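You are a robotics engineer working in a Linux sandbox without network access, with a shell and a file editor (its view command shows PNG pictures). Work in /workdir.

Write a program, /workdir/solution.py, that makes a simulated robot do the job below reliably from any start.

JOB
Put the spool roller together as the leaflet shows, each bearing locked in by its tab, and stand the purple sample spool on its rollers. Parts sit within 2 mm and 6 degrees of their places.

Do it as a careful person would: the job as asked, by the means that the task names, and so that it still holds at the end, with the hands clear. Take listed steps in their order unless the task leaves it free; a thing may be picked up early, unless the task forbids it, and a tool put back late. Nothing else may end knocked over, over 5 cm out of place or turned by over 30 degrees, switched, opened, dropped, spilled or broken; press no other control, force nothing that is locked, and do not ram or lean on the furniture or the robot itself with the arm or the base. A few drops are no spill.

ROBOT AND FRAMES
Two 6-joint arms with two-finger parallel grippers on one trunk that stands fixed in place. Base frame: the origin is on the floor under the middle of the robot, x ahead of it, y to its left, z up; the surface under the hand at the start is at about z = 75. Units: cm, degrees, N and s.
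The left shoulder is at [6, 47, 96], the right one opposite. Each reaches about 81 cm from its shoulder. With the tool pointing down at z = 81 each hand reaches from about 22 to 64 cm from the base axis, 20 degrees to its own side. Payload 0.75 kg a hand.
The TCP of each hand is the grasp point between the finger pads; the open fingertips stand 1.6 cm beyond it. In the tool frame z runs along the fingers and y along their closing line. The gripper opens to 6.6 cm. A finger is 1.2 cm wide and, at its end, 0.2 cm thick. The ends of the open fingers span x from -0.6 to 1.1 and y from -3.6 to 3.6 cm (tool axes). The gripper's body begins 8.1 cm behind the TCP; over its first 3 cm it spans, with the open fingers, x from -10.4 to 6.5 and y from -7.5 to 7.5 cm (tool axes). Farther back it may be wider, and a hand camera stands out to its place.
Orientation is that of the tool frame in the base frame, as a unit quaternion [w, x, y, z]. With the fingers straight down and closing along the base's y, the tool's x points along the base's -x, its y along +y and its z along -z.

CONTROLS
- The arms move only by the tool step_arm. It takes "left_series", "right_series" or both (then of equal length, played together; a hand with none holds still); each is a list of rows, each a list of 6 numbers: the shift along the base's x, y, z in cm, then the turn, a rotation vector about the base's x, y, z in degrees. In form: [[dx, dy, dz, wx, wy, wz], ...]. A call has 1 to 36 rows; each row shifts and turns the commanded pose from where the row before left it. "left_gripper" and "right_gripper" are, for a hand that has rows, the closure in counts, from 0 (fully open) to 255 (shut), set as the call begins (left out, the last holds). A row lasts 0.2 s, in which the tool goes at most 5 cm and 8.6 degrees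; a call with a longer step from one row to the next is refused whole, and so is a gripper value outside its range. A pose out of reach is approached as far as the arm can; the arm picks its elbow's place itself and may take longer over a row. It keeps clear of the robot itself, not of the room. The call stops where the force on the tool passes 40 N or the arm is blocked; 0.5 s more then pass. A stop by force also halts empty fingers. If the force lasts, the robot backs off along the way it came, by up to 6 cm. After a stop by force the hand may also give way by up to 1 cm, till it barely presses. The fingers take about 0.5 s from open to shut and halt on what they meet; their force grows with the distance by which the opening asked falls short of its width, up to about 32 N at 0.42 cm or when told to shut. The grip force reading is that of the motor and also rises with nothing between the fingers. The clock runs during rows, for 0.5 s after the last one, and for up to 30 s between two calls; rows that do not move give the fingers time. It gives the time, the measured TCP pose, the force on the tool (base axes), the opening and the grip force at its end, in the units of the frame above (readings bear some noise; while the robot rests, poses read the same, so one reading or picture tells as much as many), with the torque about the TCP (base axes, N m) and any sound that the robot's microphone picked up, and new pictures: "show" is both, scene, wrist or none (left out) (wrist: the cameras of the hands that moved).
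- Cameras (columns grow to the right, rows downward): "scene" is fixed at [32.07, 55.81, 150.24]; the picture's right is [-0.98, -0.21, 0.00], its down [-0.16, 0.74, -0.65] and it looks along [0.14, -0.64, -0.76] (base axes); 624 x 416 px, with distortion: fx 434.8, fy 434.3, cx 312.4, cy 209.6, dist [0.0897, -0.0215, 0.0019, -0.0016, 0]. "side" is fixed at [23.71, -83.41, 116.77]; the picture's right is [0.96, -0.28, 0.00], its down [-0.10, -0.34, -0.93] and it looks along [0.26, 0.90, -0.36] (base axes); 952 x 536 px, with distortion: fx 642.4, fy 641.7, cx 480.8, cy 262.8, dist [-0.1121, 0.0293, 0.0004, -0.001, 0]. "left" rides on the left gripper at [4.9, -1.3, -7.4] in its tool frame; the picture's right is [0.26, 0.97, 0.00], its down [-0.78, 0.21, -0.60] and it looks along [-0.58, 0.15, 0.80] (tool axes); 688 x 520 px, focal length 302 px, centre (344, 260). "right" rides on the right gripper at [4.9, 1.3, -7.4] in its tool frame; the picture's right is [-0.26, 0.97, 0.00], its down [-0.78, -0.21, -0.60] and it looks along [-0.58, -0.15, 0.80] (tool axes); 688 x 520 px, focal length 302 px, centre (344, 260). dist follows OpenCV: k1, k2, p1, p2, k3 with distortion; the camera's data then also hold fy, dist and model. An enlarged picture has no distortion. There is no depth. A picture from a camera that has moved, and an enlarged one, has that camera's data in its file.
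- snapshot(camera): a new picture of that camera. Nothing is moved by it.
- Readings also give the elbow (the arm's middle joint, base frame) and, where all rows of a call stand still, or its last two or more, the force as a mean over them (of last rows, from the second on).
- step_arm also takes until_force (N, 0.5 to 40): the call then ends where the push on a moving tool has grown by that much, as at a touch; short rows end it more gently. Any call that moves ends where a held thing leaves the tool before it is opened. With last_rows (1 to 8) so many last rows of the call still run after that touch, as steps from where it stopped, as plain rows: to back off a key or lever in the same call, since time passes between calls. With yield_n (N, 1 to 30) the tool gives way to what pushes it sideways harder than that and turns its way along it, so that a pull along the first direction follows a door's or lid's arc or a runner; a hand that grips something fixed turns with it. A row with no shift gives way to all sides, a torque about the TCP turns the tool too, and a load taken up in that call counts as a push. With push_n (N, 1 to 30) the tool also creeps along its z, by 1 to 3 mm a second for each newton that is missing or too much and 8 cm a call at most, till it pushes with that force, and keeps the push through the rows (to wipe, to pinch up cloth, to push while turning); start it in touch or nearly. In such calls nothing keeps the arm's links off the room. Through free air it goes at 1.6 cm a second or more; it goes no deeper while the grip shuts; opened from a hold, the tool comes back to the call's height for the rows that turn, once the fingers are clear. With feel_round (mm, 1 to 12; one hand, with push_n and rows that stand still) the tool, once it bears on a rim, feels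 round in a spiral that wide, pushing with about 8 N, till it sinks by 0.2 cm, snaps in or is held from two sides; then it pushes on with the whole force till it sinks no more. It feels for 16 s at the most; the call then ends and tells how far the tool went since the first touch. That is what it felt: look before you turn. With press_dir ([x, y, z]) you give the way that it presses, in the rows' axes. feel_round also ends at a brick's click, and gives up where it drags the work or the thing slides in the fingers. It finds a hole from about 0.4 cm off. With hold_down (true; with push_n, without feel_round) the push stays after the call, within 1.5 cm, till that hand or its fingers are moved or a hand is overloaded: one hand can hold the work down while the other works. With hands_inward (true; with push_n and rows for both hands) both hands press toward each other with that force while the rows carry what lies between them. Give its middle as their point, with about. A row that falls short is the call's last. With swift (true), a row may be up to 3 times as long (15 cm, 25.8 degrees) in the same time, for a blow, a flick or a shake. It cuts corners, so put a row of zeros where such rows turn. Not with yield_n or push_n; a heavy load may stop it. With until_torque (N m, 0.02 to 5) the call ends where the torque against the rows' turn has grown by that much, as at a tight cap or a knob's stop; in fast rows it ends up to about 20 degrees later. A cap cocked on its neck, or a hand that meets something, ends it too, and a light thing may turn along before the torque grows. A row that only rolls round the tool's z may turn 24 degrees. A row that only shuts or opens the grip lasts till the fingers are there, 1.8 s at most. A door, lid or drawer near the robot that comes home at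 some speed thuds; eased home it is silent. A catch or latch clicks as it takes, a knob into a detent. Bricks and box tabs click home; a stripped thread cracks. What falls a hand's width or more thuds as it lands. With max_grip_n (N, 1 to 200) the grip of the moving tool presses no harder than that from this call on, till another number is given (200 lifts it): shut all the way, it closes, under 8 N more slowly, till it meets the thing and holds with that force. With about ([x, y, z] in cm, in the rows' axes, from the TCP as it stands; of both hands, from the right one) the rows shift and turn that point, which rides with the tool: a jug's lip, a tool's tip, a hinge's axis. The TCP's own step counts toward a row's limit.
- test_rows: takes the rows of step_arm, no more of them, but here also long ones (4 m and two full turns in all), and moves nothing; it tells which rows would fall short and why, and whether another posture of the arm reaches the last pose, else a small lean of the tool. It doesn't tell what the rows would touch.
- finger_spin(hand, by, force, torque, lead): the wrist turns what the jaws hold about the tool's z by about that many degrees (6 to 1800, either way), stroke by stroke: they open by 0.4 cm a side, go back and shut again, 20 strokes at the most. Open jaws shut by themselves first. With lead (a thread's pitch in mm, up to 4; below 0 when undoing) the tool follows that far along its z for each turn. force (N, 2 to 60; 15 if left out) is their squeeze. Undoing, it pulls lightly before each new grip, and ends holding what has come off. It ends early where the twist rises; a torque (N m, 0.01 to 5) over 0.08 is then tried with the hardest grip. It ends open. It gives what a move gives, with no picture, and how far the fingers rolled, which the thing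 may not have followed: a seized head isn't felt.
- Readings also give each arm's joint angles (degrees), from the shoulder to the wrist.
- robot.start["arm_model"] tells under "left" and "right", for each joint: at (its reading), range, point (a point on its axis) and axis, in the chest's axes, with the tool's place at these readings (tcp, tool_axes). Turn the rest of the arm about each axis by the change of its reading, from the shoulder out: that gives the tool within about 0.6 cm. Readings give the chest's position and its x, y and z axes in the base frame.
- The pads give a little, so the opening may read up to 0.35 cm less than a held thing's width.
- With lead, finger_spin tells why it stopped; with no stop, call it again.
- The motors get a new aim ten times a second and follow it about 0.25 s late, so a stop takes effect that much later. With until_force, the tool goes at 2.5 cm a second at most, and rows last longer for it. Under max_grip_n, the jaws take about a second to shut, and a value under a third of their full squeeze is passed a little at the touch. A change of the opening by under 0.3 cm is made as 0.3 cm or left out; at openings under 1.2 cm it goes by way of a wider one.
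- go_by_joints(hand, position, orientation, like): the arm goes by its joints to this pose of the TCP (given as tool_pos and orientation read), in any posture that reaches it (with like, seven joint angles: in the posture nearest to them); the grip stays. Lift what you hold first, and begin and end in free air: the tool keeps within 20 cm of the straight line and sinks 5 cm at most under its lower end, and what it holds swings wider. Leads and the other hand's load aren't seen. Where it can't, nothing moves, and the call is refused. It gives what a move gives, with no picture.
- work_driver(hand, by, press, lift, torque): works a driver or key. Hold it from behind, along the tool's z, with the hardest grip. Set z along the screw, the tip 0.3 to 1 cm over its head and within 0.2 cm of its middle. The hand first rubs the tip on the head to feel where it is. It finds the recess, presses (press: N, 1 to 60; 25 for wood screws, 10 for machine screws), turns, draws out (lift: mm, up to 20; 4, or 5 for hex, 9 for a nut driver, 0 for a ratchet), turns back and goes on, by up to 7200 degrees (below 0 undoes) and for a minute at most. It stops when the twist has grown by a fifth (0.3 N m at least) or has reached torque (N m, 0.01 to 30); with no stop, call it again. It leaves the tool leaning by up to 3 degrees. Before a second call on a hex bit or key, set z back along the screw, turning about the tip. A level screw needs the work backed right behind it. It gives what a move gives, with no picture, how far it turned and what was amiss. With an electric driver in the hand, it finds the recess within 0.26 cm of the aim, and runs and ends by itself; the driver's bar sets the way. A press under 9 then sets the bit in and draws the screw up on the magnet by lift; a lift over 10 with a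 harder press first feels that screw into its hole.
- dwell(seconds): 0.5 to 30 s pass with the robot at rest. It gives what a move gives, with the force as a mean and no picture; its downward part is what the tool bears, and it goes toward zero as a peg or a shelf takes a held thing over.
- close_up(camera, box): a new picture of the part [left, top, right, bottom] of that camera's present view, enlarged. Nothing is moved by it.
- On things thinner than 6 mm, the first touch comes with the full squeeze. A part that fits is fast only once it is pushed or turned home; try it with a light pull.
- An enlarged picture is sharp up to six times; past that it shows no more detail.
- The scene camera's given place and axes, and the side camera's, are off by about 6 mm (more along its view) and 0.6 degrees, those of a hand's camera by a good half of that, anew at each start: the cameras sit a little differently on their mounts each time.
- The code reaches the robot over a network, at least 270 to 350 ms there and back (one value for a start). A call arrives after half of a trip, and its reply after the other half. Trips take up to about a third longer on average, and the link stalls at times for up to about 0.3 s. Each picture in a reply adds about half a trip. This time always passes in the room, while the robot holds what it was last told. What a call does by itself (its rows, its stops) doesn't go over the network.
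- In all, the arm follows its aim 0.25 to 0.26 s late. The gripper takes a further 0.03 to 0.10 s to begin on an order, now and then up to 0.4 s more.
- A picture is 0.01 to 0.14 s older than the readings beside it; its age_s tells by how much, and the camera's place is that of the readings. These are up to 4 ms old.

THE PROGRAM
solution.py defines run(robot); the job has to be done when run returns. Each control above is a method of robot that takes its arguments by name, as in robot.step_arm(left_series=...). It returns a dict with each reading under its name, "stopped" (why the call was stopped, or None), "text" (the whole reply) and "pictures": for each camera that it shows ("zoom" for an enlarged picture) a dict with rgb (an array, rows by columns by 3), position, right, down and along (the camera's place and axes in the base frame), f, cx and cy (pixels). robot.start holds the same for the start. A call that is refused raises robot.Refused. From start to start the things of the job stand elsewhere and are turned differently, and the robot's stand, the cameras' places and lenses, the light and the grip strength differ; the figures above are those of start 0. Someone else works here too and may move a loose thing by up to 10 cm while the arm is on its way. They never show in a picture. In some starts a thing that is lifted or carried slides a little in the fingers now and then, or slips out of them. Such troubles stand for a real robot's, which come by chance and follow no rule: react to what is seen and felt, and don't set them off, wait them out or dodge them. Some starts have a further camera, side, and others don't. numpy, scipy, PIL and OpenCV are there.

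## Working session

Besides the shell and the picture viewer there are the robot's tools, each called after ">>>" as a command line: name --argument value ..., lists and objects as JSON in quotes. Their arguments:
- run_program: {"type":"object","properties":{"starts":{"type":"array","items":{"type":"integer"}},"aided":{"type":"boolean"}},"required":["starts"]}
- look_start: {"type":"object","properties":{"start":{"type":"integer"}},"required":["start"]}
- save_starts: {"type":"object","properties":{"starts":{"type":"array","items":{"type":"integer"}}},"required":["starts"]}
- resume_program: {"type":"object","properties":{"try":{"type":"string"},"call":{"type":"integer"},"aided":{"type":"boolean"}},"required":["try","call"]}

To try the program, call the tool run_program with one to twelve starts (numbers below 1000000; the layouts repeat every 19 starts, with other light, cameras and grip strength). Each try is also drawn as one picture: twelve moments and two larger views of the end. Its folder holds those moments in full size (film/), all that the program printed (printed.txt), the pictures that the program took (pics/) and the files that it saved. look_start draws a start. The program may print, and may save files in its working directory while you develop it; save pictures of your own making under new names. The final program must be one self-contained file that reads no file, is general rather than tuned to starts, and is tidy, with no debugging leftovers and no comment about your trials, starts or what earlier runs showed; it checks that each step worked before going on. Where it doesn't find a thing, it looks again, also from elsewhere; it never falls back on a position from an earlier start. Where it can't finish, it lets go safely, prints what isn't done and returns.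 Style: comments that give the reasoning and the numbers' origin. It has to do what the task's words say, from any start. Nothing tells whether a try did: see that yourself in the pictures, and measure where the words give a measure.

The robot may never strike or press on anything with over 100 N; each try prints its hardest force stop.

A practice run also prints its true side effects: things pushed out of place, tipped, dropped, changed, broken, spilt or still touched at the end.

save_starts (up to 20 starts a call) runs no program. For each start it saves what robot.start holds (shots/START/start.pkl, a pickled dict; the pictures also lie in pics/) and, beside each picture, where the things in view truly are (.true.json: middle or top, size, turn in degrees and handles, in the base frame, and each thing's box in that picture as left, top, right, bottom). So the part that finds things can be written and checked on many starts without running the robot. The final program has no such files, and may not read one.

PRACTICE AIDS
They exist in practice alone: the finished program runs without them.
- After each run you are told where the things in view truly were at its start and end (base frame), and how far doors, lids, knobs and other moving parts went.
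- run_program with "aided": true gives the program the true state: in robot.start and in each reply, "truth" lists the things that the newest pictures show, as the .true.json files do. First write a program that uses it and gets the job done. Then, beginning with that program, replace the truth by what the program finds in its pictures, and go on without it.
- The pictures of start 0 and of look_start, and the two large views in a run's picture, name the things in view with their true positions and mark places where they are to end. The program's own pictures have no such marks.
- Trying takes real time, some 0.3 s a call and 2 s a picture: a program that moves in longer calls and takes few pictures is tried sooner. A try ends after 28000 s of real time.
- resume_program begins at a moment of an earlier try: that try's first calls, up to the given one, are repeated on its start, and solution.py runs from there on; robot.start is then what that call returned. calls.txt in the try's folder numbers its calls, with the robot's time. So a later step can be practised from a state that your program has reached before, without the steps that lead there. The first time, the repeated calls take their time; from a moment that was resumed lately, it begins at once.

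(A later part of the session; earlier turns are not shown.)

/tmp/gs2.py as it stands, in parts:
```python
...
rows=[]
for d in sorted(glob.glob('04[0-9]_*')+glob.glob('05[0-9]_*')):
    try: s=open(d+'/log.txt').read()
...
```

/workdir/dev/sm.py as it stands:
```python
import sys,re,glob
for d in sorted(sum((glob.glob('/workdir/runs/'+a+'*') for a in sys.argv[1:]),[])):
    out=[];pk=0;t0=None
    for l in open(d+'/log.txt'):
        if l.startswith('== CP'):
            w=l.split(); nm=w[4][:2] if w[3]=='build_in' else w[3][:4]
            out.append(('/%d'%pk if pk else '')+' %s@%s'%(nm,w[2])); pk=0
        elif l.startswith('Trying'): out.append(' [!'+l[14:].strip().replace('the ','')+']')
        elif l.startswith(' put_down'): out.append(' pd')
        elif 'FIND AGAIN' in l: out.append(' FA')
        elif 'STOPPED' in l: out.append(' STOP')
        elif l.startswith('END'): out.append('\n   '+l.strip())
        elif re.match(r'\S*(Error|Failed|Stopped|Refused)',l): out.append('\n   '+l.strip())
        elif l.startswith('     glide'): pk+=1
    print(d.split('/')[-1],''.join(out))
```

>>> run_program --starts '[261,262,263,264,265,266,267,268,269,270,271,272]'

```text
start 261: the program ran to its end; ended at 1861 s after 856 calls; force stops 0; side effects: none; picture: runs/061_start261/film.png
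truly, at the start (base frame, cm): roller base middle [47.7, -10.5, 75.7], turned -87.0 degrees; side frame middle [46.3, 6.7, 77.9], turned 85.0 degrees; roller middle [53.2, 14.4, 76.7], turned -95.0 degrees; small bearing middle [41.8, 12.5, 76.5], turned -95.0 degrees; locking tab middle [41.7, 17.3, 77.2], turned -95.0 degrees; small bearing middle [46.7, 12.0, 76.5], turned -95.0 degrees; locking tab middle [47.2, 16.8, 77.2], turned -95.0 degrees; side frame middle [47.0, -23.4, 77.9], turned -89.0 degrees; roller middle [53.0, -34.2, 76.7], turned 84.0 degrees; small bearing middle [42.1, -28.8, 76.5], turned -89.0 degrees; locking tab middle [41.7, -33.6, 77.2], turned -89.0 degrees; small bearing middle [47.1, -28.7, 76.5], turned -89.0 degrees; locking tab middle [47.8, -39.5, 75.9], turned -109.0 degrees; filament guide middle [48.2, 27.0, 77.7], turned -95.0 degrees; sample spool middle [47.5, -44.5, 82.0], turned -89.0 degrees; spool tray middle [47.2, -35.7, 75.6], turned -89.0 degrees
truly, at the end (base frame, cm): roller base middle [42.9, -7.2, 75.7], turned -89.0 degrees; side frame middle [42.8, -2.9, 77.9], turned 91.0 degrees; roller middle [45.9, -7.2, 78.8], turned -89.0 degrees; small bearing middle [39.8, -3.4, 78.8], turned -89.0 degrees; locking tab middle [39.8, -2.9, 80.0], turned -89.0 degrees; small bearing middle [45.8, -3.3, 78.8], turned -89.0 degrees; locking tab middle [45.8, -2.8, 80.0], turned -89.0 degrees; side frame middle [42.9, -11.5, 77.9], turned -89.0 degrees; roller middle [39.8, -7.3, 78.8], turned -89.0 degrees; small bearing middle [45.9, -11.0, 78.8], turned 91.0 degrees; locking tab middle [39.9, -11.6, 80.0], turned -89.0 degrees; locking tab middle [45.9, -11.5, 80.0], turned 91.0 degrees; filament guide middle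 [37.3, -7.3, 77.7], turned -89.0 degrees; sample spool middle [42.9, -7.2, 85.5], turned 91.0 degrees; spool tray middle [47.2, -35.7, 75.6], turned -89.0 degrees; roller tray middle [47.5, 19.0, 75.6], turned -95.0 degrees

start 262: the program ran to its end; ended at 1915 s after 851 calls; force stops 0; side effects: none; picture: runs/061_start262/film.png
truly, at the start (base frame, cm): roller base middle [42.5, -10.0, 75.7], turned -90.0 degrees; side frame middle [35.5, 3.7, 77.9], turned 83.0 degrees; roller middle [42.6, 11.3, 76.7], turned -97.0 degrees; small bearing middle [31.1, 9.6, 76.5], turned -97.0 degrees; locking tab middle [31.2, 14.4, 77.2], turned -97.0 degrees; small bearing middle [36.1, 9.0, 76.5], turned -97.0 degrees; locking tab middle [36.7, 13.8, 77.2], turned -97.0 degrees; side frame middle [36.1, -23.8, 77.9], turned -87.0 degrees; roller middle [42.7, -31.8, 76.7], turned -87.0 degrees; small bearing middle [31.4, -29.4, 76.5], turned -87.0 degrees; locking tab middle [31.1, -34.2, 77.2], turned -87.0 degrees; small bearing middle [39.0, -30.0, 76.5], turned 118.0 degrees; locking tab middle [39.1, -36.4, 75.9], turned 150.0 degrees; filament guide middle [37.8, 23.9, 77.7], turned -97.0 degrees; sample spool middle [37.3, -44.9, 82.0], turned -87.0 degrees; roller tray middle [36.9, 16.0, 75.6], turned -97.0 degrees
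truly, at the end (base frame, cm): roller base middle [33.2, -8.3, 75.7], turned -90.0 degrees; side frame middle [33.2, -4.0, 77.9], turned 90.0 degrees; roller middle [36.2, -8.3, 78.8], turned -90.0 degrees; small bearing middle [36.2, -4.5, 78.8], turned 90.0 degrees; locking tab middle [36.2, -3.9, 80.0], turned -90.0 degrees; small bearing middle [30.2, -4.5, 78.8], turned -90.0 degrees; locking tab middle [30.2, -4.0, 80.0], turned -90.0 degrees; side frame middle [33.2, -12.6, 77.9], turned -90.0 degrees; roller middle [30.2, -8.3, 78.8], turned 90.0 degrees; small bearing middle [30.2, -12.2, 78.8], turned 90.0 degrees; locking tab middle [30.2, -12.7, 80.0], turned -90.0 degrees; small bearing middle [36.2, -12.1, 78.8], turned 90.0 degrees; locking tab middle [36.2, -12.6, 80.0], turned 90.0 degrees; filament guide middle [27.6, -8.3, 77.7], turned -90.0 degrees; sample spool middle [33.2, -8.2, 85.5], turned 90.0 degrees; spool tray middle [36.8, -36.1, 75.6], turned -87.0 degrees
truly, parts that move: brass insert slides from 0 (shut) to 3 (open) mm: 0 at the start, 0 to 0 on the way, 0 at the end

start 263: the program ran to its end; ended at 1685 s after 758 calls; force stops 0; side effects: none; picture: runs/061_start263/film.png
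truly, at the start (base frame, cm): roller base middle [55.9, -4.4, 75.7], turned -86.0 degrees; side frame middle [48.3, 9.0, 77.9], turned 95.0 degrees; roller middle [53.8, 17.9, 76.7], turned -85.0 degrees; small bearing middle [42.9, 13.9, 76.5], turned -85.0 degrees; locking tab middle [42.0, 18.6, 77.2], turned -85.0 degrees; small bearing middle [47.9, 14.3, 76.5], turned -85.0 degrees; locking tab middle [47.5, 19.1, 77.2], turned -85.0 degrees; side frame middle [47.3, -19.0, 77.9], turned -89.0 degrees; roller middle [53.7, -27.3, 76.7], turned -89.0 degrees; small bearing middle [42.4, -24.5, 76.5], turned -89.0 degrees; locking tab middle [42.0, -29.3, 77.2], turned -89.0 degrees; small bearing middle [47.4, -24.4, 76.5], turned -89.0 degrees; locking tab middle [45.1, -33.9, 75.9], turned 97.0 degrees; filament guide middle [46.6, 29.3, 77.7], turned -85.0 degrees; sample spool middle [47.8, -40.2, 82.0], turned -89.0 degrees; spool tray middle [47.5, -31.4, 75.6], turned -89.0 degrees
truly, at the end (base frame, cm): roller base middle [43.2, -3.4, 75.7], turned -92.0 degrees; side frame middle [43.3, 0.9, 77.9], turned 88.0 degrees; roller middle [46.2, -3.5, 78.8], turned -92.0 degrees; small bearing middle [46.3, 0.5, 78.8], turned -92.0 degrees; locking tab middle [46.3, 1.0, 80.0], turned -91.0 degrees; small bearing middle [40.3, 0.6, 78.8], turned -92.0 degrees; locking tab middle [40.3, 1.1, 80.0], turned -92.0 degrees; side frame middle [43.0, -7.7, 77.9], turned -92.0 degrees; roller middle [40.1, -3.3, 78.8], turned 88.0 degrees; small bearing middle [46.1, -7.3, 78.8], turned 88.0 degrees; locking tab middle [46.0, -7.8, 80.0], turned -92.0 degrees; small bearing middle [40.0, -7.1, 78.8], turned 88.0 degrees; locking tab middle [40.1, -7.6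, 80.0], turned 88.0 degrees; filament guide middle [37.6, -3.2, 77.7], turned 89.0 degrees; sample spool middle [43.2, -3.4, 85.5], turned 88.0 degrees; spool tray middle [47.6, -31.4, 75.6], turned -89.0 degrees
truly, parts that move: brass insert slides from 0 (shut) to 3 (open) mm: 0 at the start, 0 to 0 on the way, 0 at the end

start 264: the program ran to its end; ended at 2366 s after 1007 calls; force stops 0; side effects: none; picture: runs/061_start264/film.png
truly, at the start (base frame, cm): roller base middle [35.5, -9.6, 75.7], turned -169.0 degrees; side frame middle [37.3, 5.9, 77.9], turned 96.0 degrees; roller middle [42.6, 14.8, 76.7], turned -84.0 degrees; small bearing middle [31.7, 10.6, 76.5], turned -84.0 degrees; locking tab middle [30.7, 15.3, 77.2], turned -84.0 degrees; small bearing middle [36.7, 11.2, 76.5], turned -84.0 degrees; locking tab middle [36.2, 15.9, 77.2], turned -84.0 degrees; side frame middle [38.2, -25.1, 77.9], turned -91.0 degrees; roller middle [44.2, -33.5, 76.7], turned -91.0 degrees; small bearing middle [33.1, -30.3, 76.5], turned -91.0 degrees; locking tab middle [32.5, -35.1, 77.2], turned -91.0 degrees; small bearing middle [37.4, -33.6, 76.5], turned 167.0 degrees; locking tab middle [38.0, -35.2, 77.2], turned -91.0 degrees; filament guide middle [35.1, 26.1, 77.7], turned -84.0 degrees; sample spool middle [37.8, -46.2, 82.0], turned -91.0 degrees; roller tray middle [36.0, 18.1, 75.6], turned -84.0 degrees
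truly, at the end (base frame, cm): roller base middle [33.8, -8.2, 75.7], turned -89.0 degrees; side frame middle [33.7, -3.9, 77.9], turned 91.0 degrees; roller middle [30.7, -8.3, 78.8], turned -89.0 degrees; small bearing middle [36.9, -12.0, 78.8], turned -89.0 degrees; locking tab middle [30.7, -3.9, 80.0], turned -89.0 degrees; small bearing middle [30.7, -4.5, 78.8], turned 91.0 degrees; locking tab middle [36.7, -3.8, 80.0], turned 91.0 degrees; side frame middle [33.9, -12.5, 77.9], turned -89.0 degrees; roller middle [36.8, -8.1, 78.8], turned 91.0 degrees; small bearing middle [30.8, -12.2, 78.8], turned 91.0 degrees; locking tab middle [30.9, -12.7, 80.0], turned -89.0 degrees; small bearing middle [36.7, -4.3, 78.8], turned -89.0 degrees; locking tab middle [36.9, -12.5, 80.0], turned 91.0 degrees; filament guide middle [28.2, -8.3, 77.7], turned -89.0 degrees; sample spool middle [33.8, -8.2, 85.5], turned 91.0 degrees; spool tray middle [38.0, -37.4, 75.6], turned -91.0 degrees
truly, parts that move: brass insert slides from 0 (shut) to 3 (open) mm: 0 at the start, 0 to 0 on the way, 0 at the end

start 265: the program ran to its end; ended at 1678 s after 746 calls; force stops 0; side effects: none; picture: runs/061_start265/film.png
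truly, at the start (base frame, cm): roller base middle [39.0, 0.0, 75.7], turned -92.0 degrees; side frame middle [33.1, 14.8, 77.9], turned 96.0 degrees; roller middle [38.3, 23.8, 76.7], turned -84.0 degrees; small bearing middle [27.5, 19.5, 76.5], turned -84.0 degrees; locking tab middle [26.5, 24.3, 77.2], turned -84.0 degrees; small bearing middle [32.5, 20.1, 76.5], turned -84.0 degrees; locking tab middle [31.9, 24.9, 77.2], turned -84.0 degrees; side frame middle [32.0, -14.8, 77.9], turned -89.0 degrees; roller middle [38.4, -23.0, 76.7], turned -89.0 degrees; small bearing middle [27.1, -20.2, 76.5], turned -89.0 degrees; locking tab middle [26.7, -25.0, 77.2], turned -89.0 degrees; small bearing middle [35.3, -19.4, 76.5], turned -178.0 degrees; locking tab middle [33.7, -30.4, 75.9], turned 89.0 degrees; filament guide middle [30.8, 35.0, 77.7], turned -84.0 degrees; sample spool middle [32.5, -35.9, 82.0], turned -89.0 degrees; roller tray middle [31.7, 27.1, 75.6], turned -84.0 degrees
truly, at the end (base frame, cm): roller base middle [34.2, -0.2, 75.7], turned -91.0 degrees; side frame middle [34.3, 4.1, 77.9], turned 89.0 degrees; roller middle [31.2, -0.1, 78.8], turned -91.0 degrees; small bearing middle [37.3, 3.7, 78.8], turned 89.0 degrees; locking tab middle [37.3, 4.2, 80.0], turned -91.0 degrees; small bearing middle [31.3, 3.8, 78.8], turned 89.0 degrees; locking tab middle [31.3, 4.3, 80.0], turned -91.0 degrees; side frame middle [34.1, -4.5, 77.9], turned -91.0 degrees; roller middle [37.2, -0.3, 78.8], turned 89.0 degrees; small bearing middle [37.1, -4.1, 78.8], turned 89.0 degrees; locking tab middle [37.1, -4.6, 80.0], turned -91.0 degrees; small bearing middle [31.1, -3.9, 78.8], turned 89.0 degrees; locking tab middle [31.1, -4.4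, 80.0], turned 89.0 degrees; filament guide middle [28.6, 0.0, 77.7], turned -91.0 degrees; sample spool middle [34.2, 0.0, 85.5], turned 89.0 degrees; roller tray middle [31.7, 26.9, 75.6], turned -84.0 degrees
truly, parts that move: insert press knob slides from 0 (shut) to 75 (open) mm: -0 at the start, -0 to -0 on the way, -0 at the end; brass insert slides from 0 (shut) to 3 (open) mm: 0 at the start, 0 to 0 on the way, 0 at the end

start 266: the program ran to its end; ended at 1758 s after 809 calls; force stops 0; side effects: none; picture: runs/061_start266/film.png
truly, at the start (base frame, cm): roller base middle [52.6, -4.0, 75.7], turned -78.0 degrees; side frame middle [47.2, 10.9, 77.9], turned 91.0 degrees; roller middle [53.2, 19.4, 76.7], turned -89.0 degrees; small bearing middle [42.0, 16.1, 76.5], turned -89.0 degrees; locking tab middle [41.4, 20.9, 77.2], turned -89.0 degrees; small bearing middle [47.0, 16.3, 76.5], turned -89.0 degrees; locking tab middle [46.9, 21.1, 77.2], turned -89.0 degrees; side frame middle [46.5, -18.5, 77.9], turned -93.0 degrees; roller middle [53.3, -31.1, 76.7], turned -123.0 degrees; small bearing middle [42.8, -22.0, 76.5], turned -51.0 degrees; locking tab middle [42.3, -33.4, 75.9], turned 32.0 degrees; small bearing middle [46.3, -23.8, 76.5], turned -93.0 degrees; locking tab middle [46.4, -33.1, 75.9], turned -10.0 degrees; filament guide middle [46.7, 31.3, 77.7], turned -89.0 degrees; sample spool middle [45.5, -39.6, 82.0], turned -93.0 degrees; roller tray middle [46.9, 23.3, 75.6], turned -89.0 degrees
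truly, at the end (base frame, cm): roller base middle [42.9, -2.4, 75.7], turned -88.0 degrees; side frame middle [42.9, 1.9, 77.9], turned 92.0 degrees; roller middle [46.0, -2.4, 78.8], turned -88.0 degrees; small bearing middle [45.9, 1.5, 78.8], turned -88.0 degrees; locking tab middle [45.8, 2.1, 80.0], turned -88.0 degrees; small bearing middle [39.9, 1.3, 78.8], turned -89.0 degrees; locking tab middle [39.9, 1.8, 80.0], turned -88.0 degrees; side frame middle [43.1, -6.7, 77.9], turned -88.0 degrees; roller middle [39.9, -2.5, 78.8], turned 91.0 degrees; locking tab middle [46.1, -6.7, 80.0], turned 92.0 degrees; locking tab middle [40.1, -6.9, 80.0], turned 92.0 degrees; filament guide middle [37.3, -2.6, 77.7], turned 91.0 degrees; sample spool middle [43.0, -2.4, 85.5], turned -88.0 degrees; spool tray middle [45.8, -30.9, 75.6], turned -93.0 degrees; roller tray middle [46.9, 23.2, 75.6], turned -88.0 degrees; red lead middle [48.3, -57.0, 75.2]
truly, parts that move: brass insert slides from 0 (shut) to 3 (open) mm: 0 at the start, 0 to 0 on the way, 0 at the end

start 267: the program ran to its end; ended at 1543 s after 707 calls; force stops 0; side effects: none; picture: runs/061_start267/film.png
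truly, at the start (base frame, cm): roller base middle [55.2, 6.9, 75.7], turned 79.0 degrees; side frame middle [45.3, 22.1, 77.9], turned 88.0 degrees; roller middle [51.8, 30.2, 76.7], turned -92.0 degrees; small bearing middle [40.5, 27.6, 76.5], turned -92.0 degrees; locking tab middle [40.2, 32.4, 77.2], turned -92.0 degrees; small bearing middle [45.5, 27.4, 76.5], turned -92.0 degrees; locking tab middle [45.7, 32.2, 77.2], turned -92.0 degrees; side frame middle [46.4, -9.5, 77.9], turned -86.0 degrees; roller middle [53.1, -17.4, 76.7], turned -86.0 degrees; small bearing middle [41.8, -15.2, 76.5], turned -86.0 degrees; locking tab middle [41.6, -20.0, 77.2], turned -86.0 degrees; small bearing middle [45.7, -16.7, 76.5], turned 98.0 degrees; locking tab middle [48.8, -24.0, 75.9], turned -21.0 degrees; filament guide middle [46.0, 42.4, 77.7], turned -92.0 degrees; sample spool middle [47.9, -30.6, 82.0], turned -86.0 degrees; spool tray middle [47.2, -21.9, 75.6], turned -86.0 degrees
truly, at the end (base frame, cm): roller base middle [41.3, 4.7, 75.7], turned 90.0 degrees; side frame middle [41.3, 9.0, 77.9], turned 90.0 degrees; roller middle [38.2, 4.7, 78.8], turned -90.0 degrees; small bearing middle [38.2, 8.6, 78.8], turned -90.0 degrees; locking tab middle [44.2, 9.1, 80.0], turned -90.0 degrees; locking tab middle [38.3, 9.1, 80.0], turned -90.0 degrees; side frame middle [41.3, 0.5, 77.9], turned -90.0 degrees; roller middle [44.3, 4.8, 78.8], turned -90.0 degrees; small bearing middle [44.3, 0.9, 78.8], turned 90.0 degrees; locking tab middle [38.3, 0.4, 80.0], turned -90.0 degrees; small bearing middle [38.2, 0.9, 78.8], turned -90.0 degrees; locking tab middle [44.3, 0.4, 80.0], turned 90.0 degrees; filament guide middle [46.9, 4.7, 77.7],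 turned -90.0 degrees; sample spool middle [41.3, 4.8, 85.5], turned 90.0 degrees; roller tray middle [45.6, 34.4, 75.6], turned -92.0 degrees; red lead middle [48.3, -47.0, 75.2]
truly, parts that move: brass insert slides from 0 (shut) to 3 (open) mm: 0 at the start, 0 to 0 on the way, 0 at the end

start 268: the program ran to its end; ended at 1877 s after 867 calls; force stops 0; side effects: none; picture: runs/061_start268/film.png
truly, at the start (base frame, cm): roller base middle [62.9, -7.7, 75.7], turned -74.0 degrees; side frame middle [49.7, 8.3, 77.9], turned 90.0 degrees; roller middle [55.9, 16.6, 76.7], turned -90.0 degrees; small bearing middle [44.7, 13.7, 76.5], turned -90.0 degrees; locking tab middle [44.2, 18.5, 77.2], turned -90.0 degrees; small bearing middle [49.7, 13.6, 76.5], turned -90.0 degrees; locking tab middle [49.7, 18.4, 77.2], turned -90.0 degrees; side frame middle [52.9, -23.8, 77.9], turned -93.0 degrees; roller middle [58.7, -32.4, 76.7], turned -93.0 degrees; small bearing middle [47.7, -28.9, 76.5], turned -93.0 degrees; locking tab middle [47.0, -33.7, 77.2], turned -93.0 degrees; small bearing middle [54.2, -30.9, 76.5], turned 57.0 degrees; locking tab middle [50.7, -39.4, 75.9], turned -27.0 degrees; filament guide middle [49.7, 28.6, 77.7], turned -90.0 degrees; sample spool middle [52.1, -44.9, 82.0], turned -93.0 degrees; spool tray middle [52.4, -36.1, 75.6], turned -93.0 degrees
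truly, at the end (base frame, cm): roller base middle [46.0, -6.1, 75.7], turned -90.0 degrees; side frame middle [46.0, -1.8, 77.9], turned 90.0 degrees; roller middle [49.1, -6.1, 78.8], turned -90.0 degrees; small bearing middle [49.1, -2.3, 78.8], turned -90.0 degrees; locking tab middle [49.0, -1.8, 80.0], turned -90.0 degrees; small bearing middle [43.0, -2.3, 78.8], turned -90.0 degrees; locking tab middle [43.0, -1.7, 80.0], turned -90.0 degrees; side frame middle [46.0, -10.4, 77.9], turned -90.0 degrees; roller middle [43.0, -6.1, 78.8], turned 90.0 degrees; small bearing middle [43.0, -9.9, 78.8], turned 90.0 degrees; locking tab middle [43.1, -10.5, 80.0], turned -90.0 degrees; small bearing middle [49.1, -9.9, 78.8], turned -90.0 degrees; filament guide middle [40.4, -6.1, 77.7], turned -90.0 degrees; sample spool middle [46.0, -6.0, 85.5], turned -90.0 degrees; spool tray middle [52.3, -36.1, 75.6], turned -93.0 degrees; roller tray middle [49.7, 20.6, 75.6], turned -90.0 degrees

start 269: the program ran to its end; ended at 1631 s after 730 calls; force stops 0; side effects: none; picture: runs/061_start269/film.png
truly, at the start (base frame, cm): roller base middle [36.0, -3.9, 75.7], turned -88.0 degrees; side frame middle [32.6, 10.0, 77.9], turned 94.0 degrees; roller middle [38.1, 18.7, 76.7], turned -86.0 degrees; small bearing middle [27.2, 14.9, 76.5], turned -86.0 degrees; locking tab middle [26.3, 19.7, 77.2], turned -86.0 degrees; small bearing middle [32.2, 15.3, 76.5], turned -86.0 degrees; locking tab middle [31.8, 20.1, 77.2], turned -86.0 degrees; side frame middle [31.8, -19.2, 77.9], turned -90.0 degrees; roller middle [38.3, -26.5, 76.7], turned -177.0 degrees; small bearing middle [26.8, -24.5, 76.5], turned -90.0 degrees; locking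 tab middle [26.3, -29.3, 77.2], turned -90.0 degrees; small bearing middle [31.0, -22.9, 76.5], turned 93.0 degrees; locking tab middle [35.0, -34.5, 75.9], turned -26.0 degrees; filament guide middle [31.1, 30.2, 77.7], turned -86.0 degrees; sample spool middle [31.9, -40.3, 82.0], turned -90.0 degrees; roller tray middle [31.7, 22.3, 75.6], turned -86.0 degrees
truly, at the end (base frame, cm): roller base middle [37.3, -3.7, 75.7], turned -87.0 degrees; side frame middle [37.1, 0.6, 77.9], turned 93.0 degrees; roller middle [40.3, -3.5, 78.8], turned -87.0 degrees; small bearing middle [40.1, 0.4, 78.8], turned 93.0 degrees; locking tab middle [40.1, 0.9, 80.0], turned 93.0 degrees; small bearing middle [34.1, 0.0, 78.8], turned 93.0 degrees; locking tab middle [34.1, 0.5, 80.0], turned -87.0 degrees; side frame middle [37.5, -8.0, 77.9], turned -87.0 degrees; roller middle [34.3, -3.9, 78.8], turned -87.0 degrees; small bearing middle [40.5, -7.3, 78.8], turned 93.0 degrees; locking tab middle [34.6, -8.2, 80.0], turned -87.0 degrees; locking tab middle [40.5, -7.9, 80.0], turned 93.0 degrees; filament guide middle [31.7, -4.0, 77.7], turned -87.0 degrees; sample spool middle [37.3, -3.6, 85.5], turned 93.0 degrees; spool tray middle [31.8, -31.5, 75.6], turned -90.0 degrees; roller tray middle [31.6, 22.2, 75.6], turned -86.0 degrees
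truly, parts that move: brass insert slides from 0 (shut) to 3 (open) mm: 0 at the start, 0 to 0 on the way, 0 at the end

start 270: the program ran to its end; ended at 1705 s after 752 calls; force stops 0; side effects: none; picture: runs/061_start270/film.png
truly, at the start (base frame, cm): roller base middle [45.2, -7.2, 75.7], turned 81.0 degrees; side frame middle [45.9, 6.6, 77.9], turned 93.0 degrees; roller middle [51.7, 15.3, 76.7], turned -87.0 degrees; small bearing middle [40.7, 11.7, 76.5], turned -87.0 degrees; locking tab middle [39.9, 16.5, 77.2], turned -87.0 degrees; small bearing middle [45.7, 12.0, 76.5], turned -87.0 degrees; locking tab middle [45.4, 16.8, 77.2], turned -87.0 degrees; side frame middle [48.1, -25.0, 77.9], turned -93.0 degrees; roller middle [55.9, -32.1, 76.7], turned -83.0 degrees; small bearing middle [42.8, -30.1, 76.5], turned -93.0 degrees; locking tab middle [41.5, -38.6, 75.9], turned -63.0 degrees; small bearing middle [49.7, -33.0, 76.5], turned -144.0 degrees; locking tab middle [46.3, -39.2, 75.9], turned 132.0 degrees; filament guide middle [44.9, 27.0, 77.7], turned -87.0 degrees; sample spool middle [47.0, -46.1, 82.0], turned -93.0 degrees; roller tray middle [45.3, 19.0, 75.6], turned -87.0 degrees
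truly, at the end (base frame, cm): roller base middle [42.0, -7.8, 75.7], turned -90.0 degrees; side frame middle [42.0, -3.5, 77.9], turned 90.0 degrees; roller middle [45.1, -7.9, 78.8], turned -90.0 degrees; small bearing middle [45.0, -4.0, 78.8], turned -90.0 degrees; locking tab middle [45.0, -3.5, 80.0], turned -90.0 degrees; small bearing middle [39.0, -4.0, 78.8], turned -90.0 degrees; locking tab middle [39.0, -3.5, 80.0], turned -90.0 degrees; side frame middle [42.0, -12.1, 77.9], turned -90.0 degrees; roller middle [39.0, -7.9, 78.8], turned 90.0 degrees; small bearing middle [39.0, -11.7, 78.8], turned 90.0 degrees; locking tab middle [45.0, -12.2, 80.0], turned 90.0 degrees; small bearing middle [45.1, -11.6, 78.8], turned 90.0 degrees; locking tab middle [39.1, -12.2, 80.0], turned 90.0 degrees; filament guide middle [36.4, -7.8, 77.7], turned -90.0 degrees; sample spool middle [42.0, -7.8, 85.5], turned 90.0 degrees; spool tray middle [47.4, -37.3, 75.6], turned -93.0 degrees

start 271: the program ran to its end; ended at 1672 s after 741 calls; force stops 0; side effects: none; picture: runs/061_start271/film.png
truly, at the start (base frame, cm): roller base middle [41.5, -13.9, 75.7], turned -107.0 degrees; side frame middle [43.7, 0.8, 77.9], turned 89.0 degrees; roller middle [50.0, 9.0, 76.7], turned -91.0 degrees; small bearing middle [38.7, 6.2, 76.5], turned -91.0 degrees; locking tab middle [38.4, 11.0, 77.2], turned -91.0 degrees; small bearing middle [43.7, 6.1, 76.5], turned -91.0 degrees; locking tab middle [43.9, 10.9, 77.2], turned -91.0 degrees; side frame middle [41.0, -29.1, 77.9], turned -87.0 degrees; roller middle [47.6, -37.2, 76.7], turned -87.0 degrees; small bearing middle [36.2, -34.7, 76.5], turned -87.0 degrees; locking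 tab middle [36.0, -39.5, 77.2], turned -87.0 degrees; small bearing middle [41.2, -34.4, 76.5], turned -87.0 degrees; locking tab middle [41.5, -39.2, 77.2], turned -87.0 degrees; filament guide middle [44.1, 21.1, 77.7], turned -91.0 degrees; sample spool middle [42.1, -50.2, 82.0], turned -87.0 degrees; roller tray middle [43.9, 13.1, 75.6], turned -91.0 degrees
truly, at the end (base frame, cm): roller base middle [37.2, -12.1, 75.7], turned -93.0 degrees; side frame middle [37.0, -16.3, 77.9], turned -93.0 degrees; roller middle [34.2, -11.9, 78.8], turned -93.0 degrees; small bearing middle [40.0, -16.1, 78.8], turned -93.0 degrees; locking tab middle [34.5, -7.5, 80.0], turned -93.0 degrees; small bearing middle [40.4, -8.4, 78.8], turned -93.0 degrees; locking tab middle [40.4, -7.9, 80.0], turned -93.0 degrees; side frame middle [37.5, -7.7, 77.9], turned 87.0 degrees; roller middle [40.3, -12.2, 78.8], turned 87.0 degrees; small bearing middle [34.0, -15.8, 78.8], turned 87.0 degrees; locking tab middle [34.0, -16.3, 80.0], turned -93.0 degrees; small bearing middle [34.4, -8.1, 78.8], turned -93.0 degrees; locking tab middle [40.0, -16.6, 80.0], turned 87.0 degrees; filament guide middle [31.6, -11.8, 77.7], turned -92.0 degrees; sample spool middle [37.2, -12.0, 85.5], turned -93.0 degrees; spool tray middle [41.7, -41.4, 75.6], turned -88.0 degrees
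truly, parts that move: brass insert slides from 0 (shut) to 3 (open) mm: 0 at the start, 0 to 0 on the way, 0 at the end

start 272: the program ran to its end; ended at 1726 s after 779 calls; force stops 0; side effects: none; picture: runs/061_start272/film.png
truly, at the start (base frame, cm): roller base middle [52.9, -3.5, 75.7], turned 178.0 degrees; side frame middle [46.8, 10.2, 77.9], turned 89.0 degrees; roller middle [53.1, 18.5, 76.7], turned -91.0 degrees; small bearing middle [41.9, 15.7, 76.5], turned -91.0 degrees; locking tab middle [41.5, 20.5, 77.2], turned -91.0 degrees; small bearing middle [46.9, 15.6, 76.5], turned -91.0 degrees; locking tab middle [47.0, 20.4, 77.2], turned -91.0 degrees; side frame middle [46.8, -19.2, 77.9], turned -90.0 degrees; roller middle [53.0, -27.5, 76.7], turned -90.0 degrees; small bearing middle [40.9, -22.7, 76.5], turned 144.0 degrees; locking tab middle [41.3, -29.3, 77.2], turned -90.0 degrees; small bearing middle [46.8, -24.5, 76.5], turned -90.0 degrees; locking tab middle [44.3, -32.5, 75.9], turned -76.0 degrees; filament guide middle [47.1, 30.6, 77.7], turned -91.0 degrees; sample spool middle [46.9, -40.3, 82.0], turned -90.0 degrees; spool tray middle [46.8, -31.5, 75.6], turned -90.0 degrees
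truly, at the end (base frame, cm): roller base middle [43.1, -3.0, 75.7], turned -89.0 degrees; side frame middle [43.0, 1.3, 77.9], turned 91.0 degrees; roller middle [46.1, -3.0, 78.8], turned -89.0 degrees; small bearing middle [40.0, 0.8, 78.8], turned -89.0 degrees; locking tab middle [46.0, 1.5, 80.0], turned -89.0 degrees; small bearing middle [46.1, 0.9, 78.8], turned -89.0 degrees; locking tab middle [40.0, 1.4, 80.0], turned -89.0 degrees; side frame middle [43.1, -7.3, 77.9], turned -89.0 degrees; roller middle [40.0, -3.1, 78.8], turned 91.0 degrees; small bearing middle [40.1, -6.9, 78.8], turned -89.0 degrees; locking tab middle [40.2, -7.4, 80.0], turned -89.0 degrees; locking tab middle [46.2, -7.3, 80.0], turned 91.0 degrees; filament guide middle [37.5, -3.1, 77.7], turned -89.0 degrees; sample spool middle [43.1, -3.0, 85.5], turned -89.0 degrees; spool tray middle [46.7, -31.6, 75.6], turned -90.0 degrees; roller tray middle [46.9, 22.6, 75.6], turned -91.0 degrees
truly, parts that move: brass insert slides from 0 (shut) to 3 (open) mm: 0 at the start, 0 to 0 on the way, 0 at the end
```

```bash
cd /workdir/dev; cp -r src src_bak17; python3 sm.py 061 | cut -c1-200; cd ../runs; sed -i "s/04\[0-9\]_\*')+glob.glob('05\[0-9\]_\*')/06[1-9]_*')/" /tmp/gs2.py; python3 /tmp/gs2.py; grep -h "look guide\|recognise.* guide\|sits.*guide" 061*/log.txt | cut -c1-150
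```

```text
061_start261  get_@0 plac@127 pd fr@154/5 fr@188/3 ro@220/6 ro@251/6 be@287/2 be@319/1 push@347 be@388/2 be@422/1 push@451 ta@503/5 ta@543/5 ta@588/5 ta@628 pd [!tab does not go down] pd/4 push@702 ta
   END t 1861 cpu 185 calls 856 pics 214 built 15
061_start262  get_@0 plac@147 pd fr@172/3 fr@201 STOP [!stopped in row 9 (right hand): held thing left tool; commanded pose is now measured one] [!frame does not sit right] fr@230/3 ro@262/6 ro@292/6 
   END t 1915 cpu 233 calls 851 pics 248 built 15
061_start263  get_@0 plac@121 pd fr@145/9 fr@187/4 ro@227/6 ro@262/7 be@295/1 be@321/1 push@352 be@395/1 be@426/2 push@457 ta@517/5 ta@558/5 ta@596/5 ta@632/5 gu@676/5 sp@719/5 None@756 None@756
   END t 1684 cpu 167 calls 758 pics 195 built 15
061_start264  get_@0 plac@143 pd fr@167/3 fr@202/3 ro@233/6 ro@263/6 be@294/1 be@321/2 push@356 be@394/1 be@426 pd/2 push@477 [!a bearing does not go home] push@540 [!a bearing does not go home] push@
   END t 2366 cpu 274 calls 1007 pics 257 built 15
061_start265  get_@0 plac@140 pd fr@170/3 fr@198/3 ro@231/6 ro@261/6 be@291/3 be@330/2 push@361 be@404/1 be@435/1 push@461 ta@514/5 ta@553/5 ta@593/5 ta@633/5 gu@673/3 sp@706/7 None@745 None@745
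   END t 1678 cpu 187 calls 746 pics 206 built 15
061_start266  get_@0 plac@128 pd fr@150/4 fr@189/3 ro@220/6 ro@254/7 be@288/2 be@321/2 push@356 be@402/1 be@429/2 push@464 ta@516/5 ta@561/5 ta@604 pd/5 ta@671 pd/5 gu@737/3 sp@773/5 None@808 None@808
   END t 1757 cpu 174 calls 809 pics 207 built 15
061_start267  get_@0 FA plac@108 pd fr@131/3 fr@162/3 ro@193/6 ro@220/6 be@256/2 be@284/2 push@314 be@358/2 be@389/2 push@418 ta@462/5 ta@503/5 ta@539/5 ta@574 pd/5 gu@638/5 sp@674/5 None@705 None@705
   END t 1543 cpu 166 calls 707 pics 193 built 15
061_start268  get_@0 plac@132 pd fr@162/3 fr@193/3 ro@226/7 ro@260/5 be@300/1 be@329/1 push@363 be@409/1 be@439/2 push@472 ta@526/5 ta@562/5 ta@603/5 ta@647 pd [!tab does not go down] pd/4 push@722 ta
   END t 1877 cpu 193 calls 867 pics 219 built 15
061_start269  get_@0 plac@129 fr@129/4 fr@162/3 ro@194/6 ro@229/6 be@261/2 be@288/1 push@317 be@360/1 be@393/2 push@426 ta@481/5 ta@522/5 ta@559/5 ta@595 pd/5 gu@654/3 sp@689/9 None@728 None@728
   END t 1631 cpu 167 calls 730 pics 196 built 15
061_start270  get_@0 plac@130 pd fr@155/6 fr@195/3 ro@227/6 ro@258/6 be@293/1 be@320/1 push@346 be@387/1 be@412/2 push@445 ta@496/5 ta@534/5 ta@571/5 ta@613 pd/5 gu@676/5 sp@717/5 None@750 None@750
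   END t 1705 cpu 172 calls 752 pics 202 built 15
061_start271  get_@0 plac@121 pd fr@143/3 fr@174 STOP [!stopped in row 6 (right hand): held thing left tool; commanded pose is now measured one] FA fr@193/3 ro@233/6 ro@261/6 be@296/1 be@328/1 push@35
   END t 1672 cpu 168 calls 741 pics 193 built 15
061_start272  get_@0 plac@127 pd STOP [!stopped in row 29 (right hand): held thing left tool; commanded pose is now measured one] FA plac@152 pd fr@177/4 fr@212/5 ro@249/6 ro@279/6 be@315/2 be@351/2 p
   END t 1726 cpu 178 calls 779 pics 203 built 15
(0, False) 3 pecks [0, 1, 1] 
   hold med [-0.03  0.01  0.   -0.01 -0.5   0.  ] mad [0.04 0.01 0.1  0.   0.46 0.  ] max [0.07 0.04 0.09 0.01 0.81 0.  ] 
   final [ 0.    0.08 -0.04] [0.06 0.04 0.1 ] sh 0.86
(15, False) 9 pecks [0, 0, 0, 0, 0, 1, 1, 1, 2] 
   hold med [-0.04  0.   -0.01  0.   -0.1   0.  ] mad [0.03 0.01 0.04 0.   0.18 0.  ] max [0.07 0.03 0.15 0.01 1.58 0.  ] 
   final [-0.03  0.09 -0.01] [0.09 0.2  0.06] sh 0.82
  recognise left guide no [48.32 26.59 77.4 ] sp 0.00 sh 0.94 vw 0.41 col 1.00 p017_rec_guide_n
  recognise left guide no [48.27 26.67 77.6 ] sp 0.00 sh 0.88 vw 0.42 col 1.00 p023_rec_guide_n
  recognise left guide no [48.26 26.72 77.63] sp 0.00 sh 0.91 vw 0.43 col 0.98 p024_rec_guide_n
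  recognise left guide YES [48.4  26.8  77.45] sp 0.00 sh 0.93 vw 0.75 col 1.00 p025_rec_guide_y
  look guide True [48.32 26.69 77.68] [ 0.04 -0.06  0.    0.03  0.02  1.05] sp 0.00 sh 0.90 vw 0.75 col 0.98 p138_look_guide
  sits 817 right guide None [ 0.01 -0.02  0.07  0.98 -0.17 -1.73]  sp 0.00 sh 0.75 vw 0.04 col 0.64 p143_sits
  sits 820 right guide True [-0.01  0.02  0.01  0.18 -0.78  1.01]  sp 0.00 sh 0.80 vw 0.80 col 0.89 p145_sits
  recognise left guide YES [38.04 24.19 77.48] sp 0.00 sh 0.87 vw 0.76 col 1.00 p041_rec_guide_y
  look guide True [38.05 23.8  77.69] [ 0.11 -0.44  0.   -0.05  0.    0.56] sp 0.00 sh 0.84 vw 0.73 col 1.00 p164_look_guide
  sits 800 right guide None [ 0.08 -0.24  0.11 -0.23 -0.58 -0.95]  sp 0.00 sh 0.95 vw 0.04 col 0.68 p169_sits
  sits 803 right guide True [ 0.04  0.04 -0.03  0.83 -1.12  0.59]  sp 0.00 sh 0.83 vw 0.67 col 0.75 p171_sits
  recognise left guide YES [47.48 29.31 77.55] sp 0.00 sh 0.93 vw 0.63 col 0.92 p020_rec_guide_y
  look guide True [47.46 29.17 77.69] [ 0.03 -0.11  0.    0.   -0.01  0.36] sp 0.00 sh 0.88 vw 0.73 col 1.00 p119_look_guide
  look guide True [47.51 29.19 77.68] [ 0.05  0.02 -0.01 -0.09  0.07 -0.2 ] sp 0.00 sh 0.87 vw 0.77 col 0.98 p120_look_guide
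  sits 716 left guide None [0.06 0.04 0.03 0.06 0.06 1.12]  sp 0.01 sh 0.98 vw 0.04 col 0.80 p125_sits
  sits 719 left guide True [-0.    0.01 -0.05  0.83  0.32  1.64]  sp 0.00 sh 0.90 vw 0.64 col 0.95 p127_sits
  recognise left guide no [35.22 25.73 77.4 ] sp 0.00 sh 0.92 vw 0.43 col 1.00 p037_rec_guide_n
  recognise left guide YES [35.26 25.57 77.4 ] sp 0.00 sh 0.87 vw 0.68 col 1.00 p038_rec_guide_y
  look guide True [35.04 25.81 77.69] [-0.09  0.17  0.01  0.09  0.03 -0.47] sp 0.00 sh 0.86 vw 0.75 col 0.95 p180_look_guide
  sits 961 right guide None [-0.05 -0.02  0.02  1.99  0.86  5.97]  sp 0.00 sh 0.72 vw 0.05 col 0.83 p185_sits
  sits 964 right guide True [ 0.03  0.04 -0.02  0.8  -0.78  0.61]  sp 0.00 sh 0.86 vw 0.70 col 0.76 p187_sits
  recognise left guide YES [30.91 35.01 77.46] sp 0.00 sh 0.80 vw 0.72 col 1.00 p037_rec_guide_y
  look guide True [30.71 34.83 77.69] [-0.1  -0.14  0.01 -0.03  0.    0.07] sp 0.00 sh 0.83 vw 0.80 col 1.00 p134_look_guide
  sits 706 left guide True [-0.02  0.   -0.05 -0.82  0.54  0.02]  sp 0.02 sh 0.89 vw 0.30 col 0.77 p139_sits
  recognise left guide no [47.75 30.95 77.66] sp 0.00 sh 0.93 vw 0.35 col 0.91 p017_rec_guide_n
  recognise left guide no [47.75 30.92 77.61] sp 0.00 sh 0.92 vw 0.33 col 0.93 p022_rec_guide_n
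  recognise left guide no [47.65 31.   77.59] sp 0.00 sh 0.91 vw 0.36 col 0.93 p023_rec_guide_n
  recognise left guide YES [47.9  30.96 77.49] sp 0.00 sh 0.81 vw 0.80 col 0.95 p024_rec_guide_y
  look guide True [47.71 30.89 77.68] [-0.09 -0.04 -0.    0.01  0.01  0.22] sp 0.00 sh 0.83 vw 0.72 col 1.00 p129_look_guide
  look guide True [47.7  30.9  77.68] [-0.01  0.01 -0.01 -0.05  0.01 -0.45] sp 0.00 sh 0.87 vw 0.78 col 1.00 p130_look_guide
  sits 770 right guide None [-0.06 -0.08  0.1   1.16  0.86  1.41]  sp 0.00 sh 0.83 vw 0.04 col 0.68 p135_sits
  sits 773 right guide True [ 0.    0.08 -0.04  0.55 -0.5   0.68]  sp 0.00 sh 0.87 vw 0.71 col 0.71 p137_sits
  recognise left guide YES [45.27 42.49 77.47] sp 0.00 sh 0.92 vw 0.60 col 0.98 p021_rec_guide_y
  look guide True [45.18 42.51 77.69] [-0.02 -0.07  0.01 -0.04 -0.01 -0.27] sp 0.00 sh 0.82 vw 0.80 col 1.00 p127_look_guide
  sits 670 right guide None [ 0.02  0.11  0.05 -0.02  0.09  0.1 ]  sp 0.00 sh 0.88 vw 0.10 col 0.76 p132_sits
  sits 674 right guide True [-0.11 -0.05 -0.16  0.01  0.3  -2.05]  sp 0.00 sh 0.81 vw 0.65 col 0.88 p134_sits
  recognise left guide no [49.38 28.76 77.61] sp 0.00 sh 0.90 vw 0.38 col 0.98 p020_rec_guide_n
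  recognise left guide no [49.39 28.72 77.63] sp 0.00 sh 0.89 vw 0.38 col 0.98 p028_rec_guide_n
  recognise left guide YES [49.43 28.83 77.53] sp 0.00 sh 0.92 vw 0.67 col 1.00 p030_rec_guide_y
  look guide True [49.34 28.8  77.68] [-0.02 -0.   -0.01  0.08  0.03  0.11] sp 0.00 sh 0.83 vw 0.75 col 0.98 p143_look_guide
  sits 825 left guide None [ 0.02  0.07  0.1  -1.56  0.38 -0.71]  sp 0.00 sh 0.95 vw 0.01 col 0.71 p148_sits
  sits 828 left guide True [-0.01 -0.02 -0.07  0.42  0.14  0.17]  sp 0.00 sh 0.86 vw 0.68 col 0.95 p150_sits
  recognise left guide YES [31.55 29.8  77.48] sp 0.00 sh 0.82 vw 0.76 col 1.00 p025_rec_guide_y
  look guide True [31.45 29.75 77.69] [-0.   -0.02  0.   -0.01 -0.   -1.2 ] sp 0.00 sh 0.84 vw 0.79 col 1.00 p122_look_guide
  sits 686 right guide None [ 0.01 -0.02  0.05  0.73 -0.29 -2.08]  sp 0.00 sh 0.77 vw 0.04 col 0.49 p127_sits
  sits 689 right guide True [ 0.07  0.03 -0.01  0.23 -0.3   1.09]  sp 0.00 sh 0.82 vw 0.58 col 0.86 p129_sits
  recognise left guide no [44.73 27.02 77.66] sp 0.01 sh 0.94 vw 0.31 col 0.95 p025_rec_guide_n
  recognise left guide YES [44.82 27.07 77.51] sp 0.00 sh 0.85 vw 0.76 col 1.00 p026_rec_guide_y
  look guide True [44.93 26.97 77.67] [ 0.16 -0.08 -0.01 -0.3   0.63  0.18] sp 0.00 sh 0.89 vw 0.71 col 1.00 p127_look_guide
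  sits 713 left guide None [ 0.02  0.07  0.03 -0.72 -0.05  0.14]  sp 0.00 sh 0.98 vw 0.04 col 0.61 p132_sits
  sits 717 right guide True [ 0.02  0.07 -0.04  0.93 -0.98  0.88]  sp 0.00 sh 0.80 vw 0.70 col 0.87 p134_sits
  recognise left guide no [44.13 21.52 77.61] sp 0.00 sh 0.93 vw 0.32 col 0.98 p018_rec_guide_n
  recognise left guide YES [44.23 21.52 77.39] sp 0.00 sh 0.88 vw 0.57 col 1.00 p019_rec_guide_y
  look guide True [44.03 21.41 77.68] [-0.1  -0.06 -0.    0.    0.01 -0.16] sp 0.00 sh 0.87 vw 0.73 col 0.98 p119_look_guide
  sits 709 left guide True [-0.   -0.02 -0.02 -1.05  0.9   0.69]  sp 0.02 sh 0.88 vw 0.50 col 0.71 p124_sits
  recognise left guide no [46.88 30.24 77.67] sp 0.00 sh 0.95 vw 0.31 col 1.00 p015_rec_guide_n
  recognise left guide no [46.87 30.23 77.67] sp 0.00 sh 0.94 vw 0.31 col 1.00 p020_rec_guide_n
  recognise left guide no [46.85 30.24 77.63] sp 0.00 sh 0.92 vw 0.46 col 1.00 p021_rec_guide_n
  recognise left guide YES [46.96 30.29 77.46] sp 0.00 sh 0.86 vw 0.61 col 0.98 p022_rec_guide_y
  look guide True [46.79 30.22 77.69] [-0.09 -0.    0.    0.05  0.03  0.48] sp 0.00 sh 0.84 vw 0.74 col 1.00 p126_look_guide
  sits 741 right guide None [ 0.04 -0.06  0.04  0.08  0.48  0.01]  sp 0.00 sh 0.96 vw 0.05 col 0.96 p131_sits
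  sits 744 right guide True [ 0.02  0.01 -0.02  0.39 -0.46 -0.35]  sp 0.00 sh 0.86 vw 0.64 col 0.98 p133_sits
```

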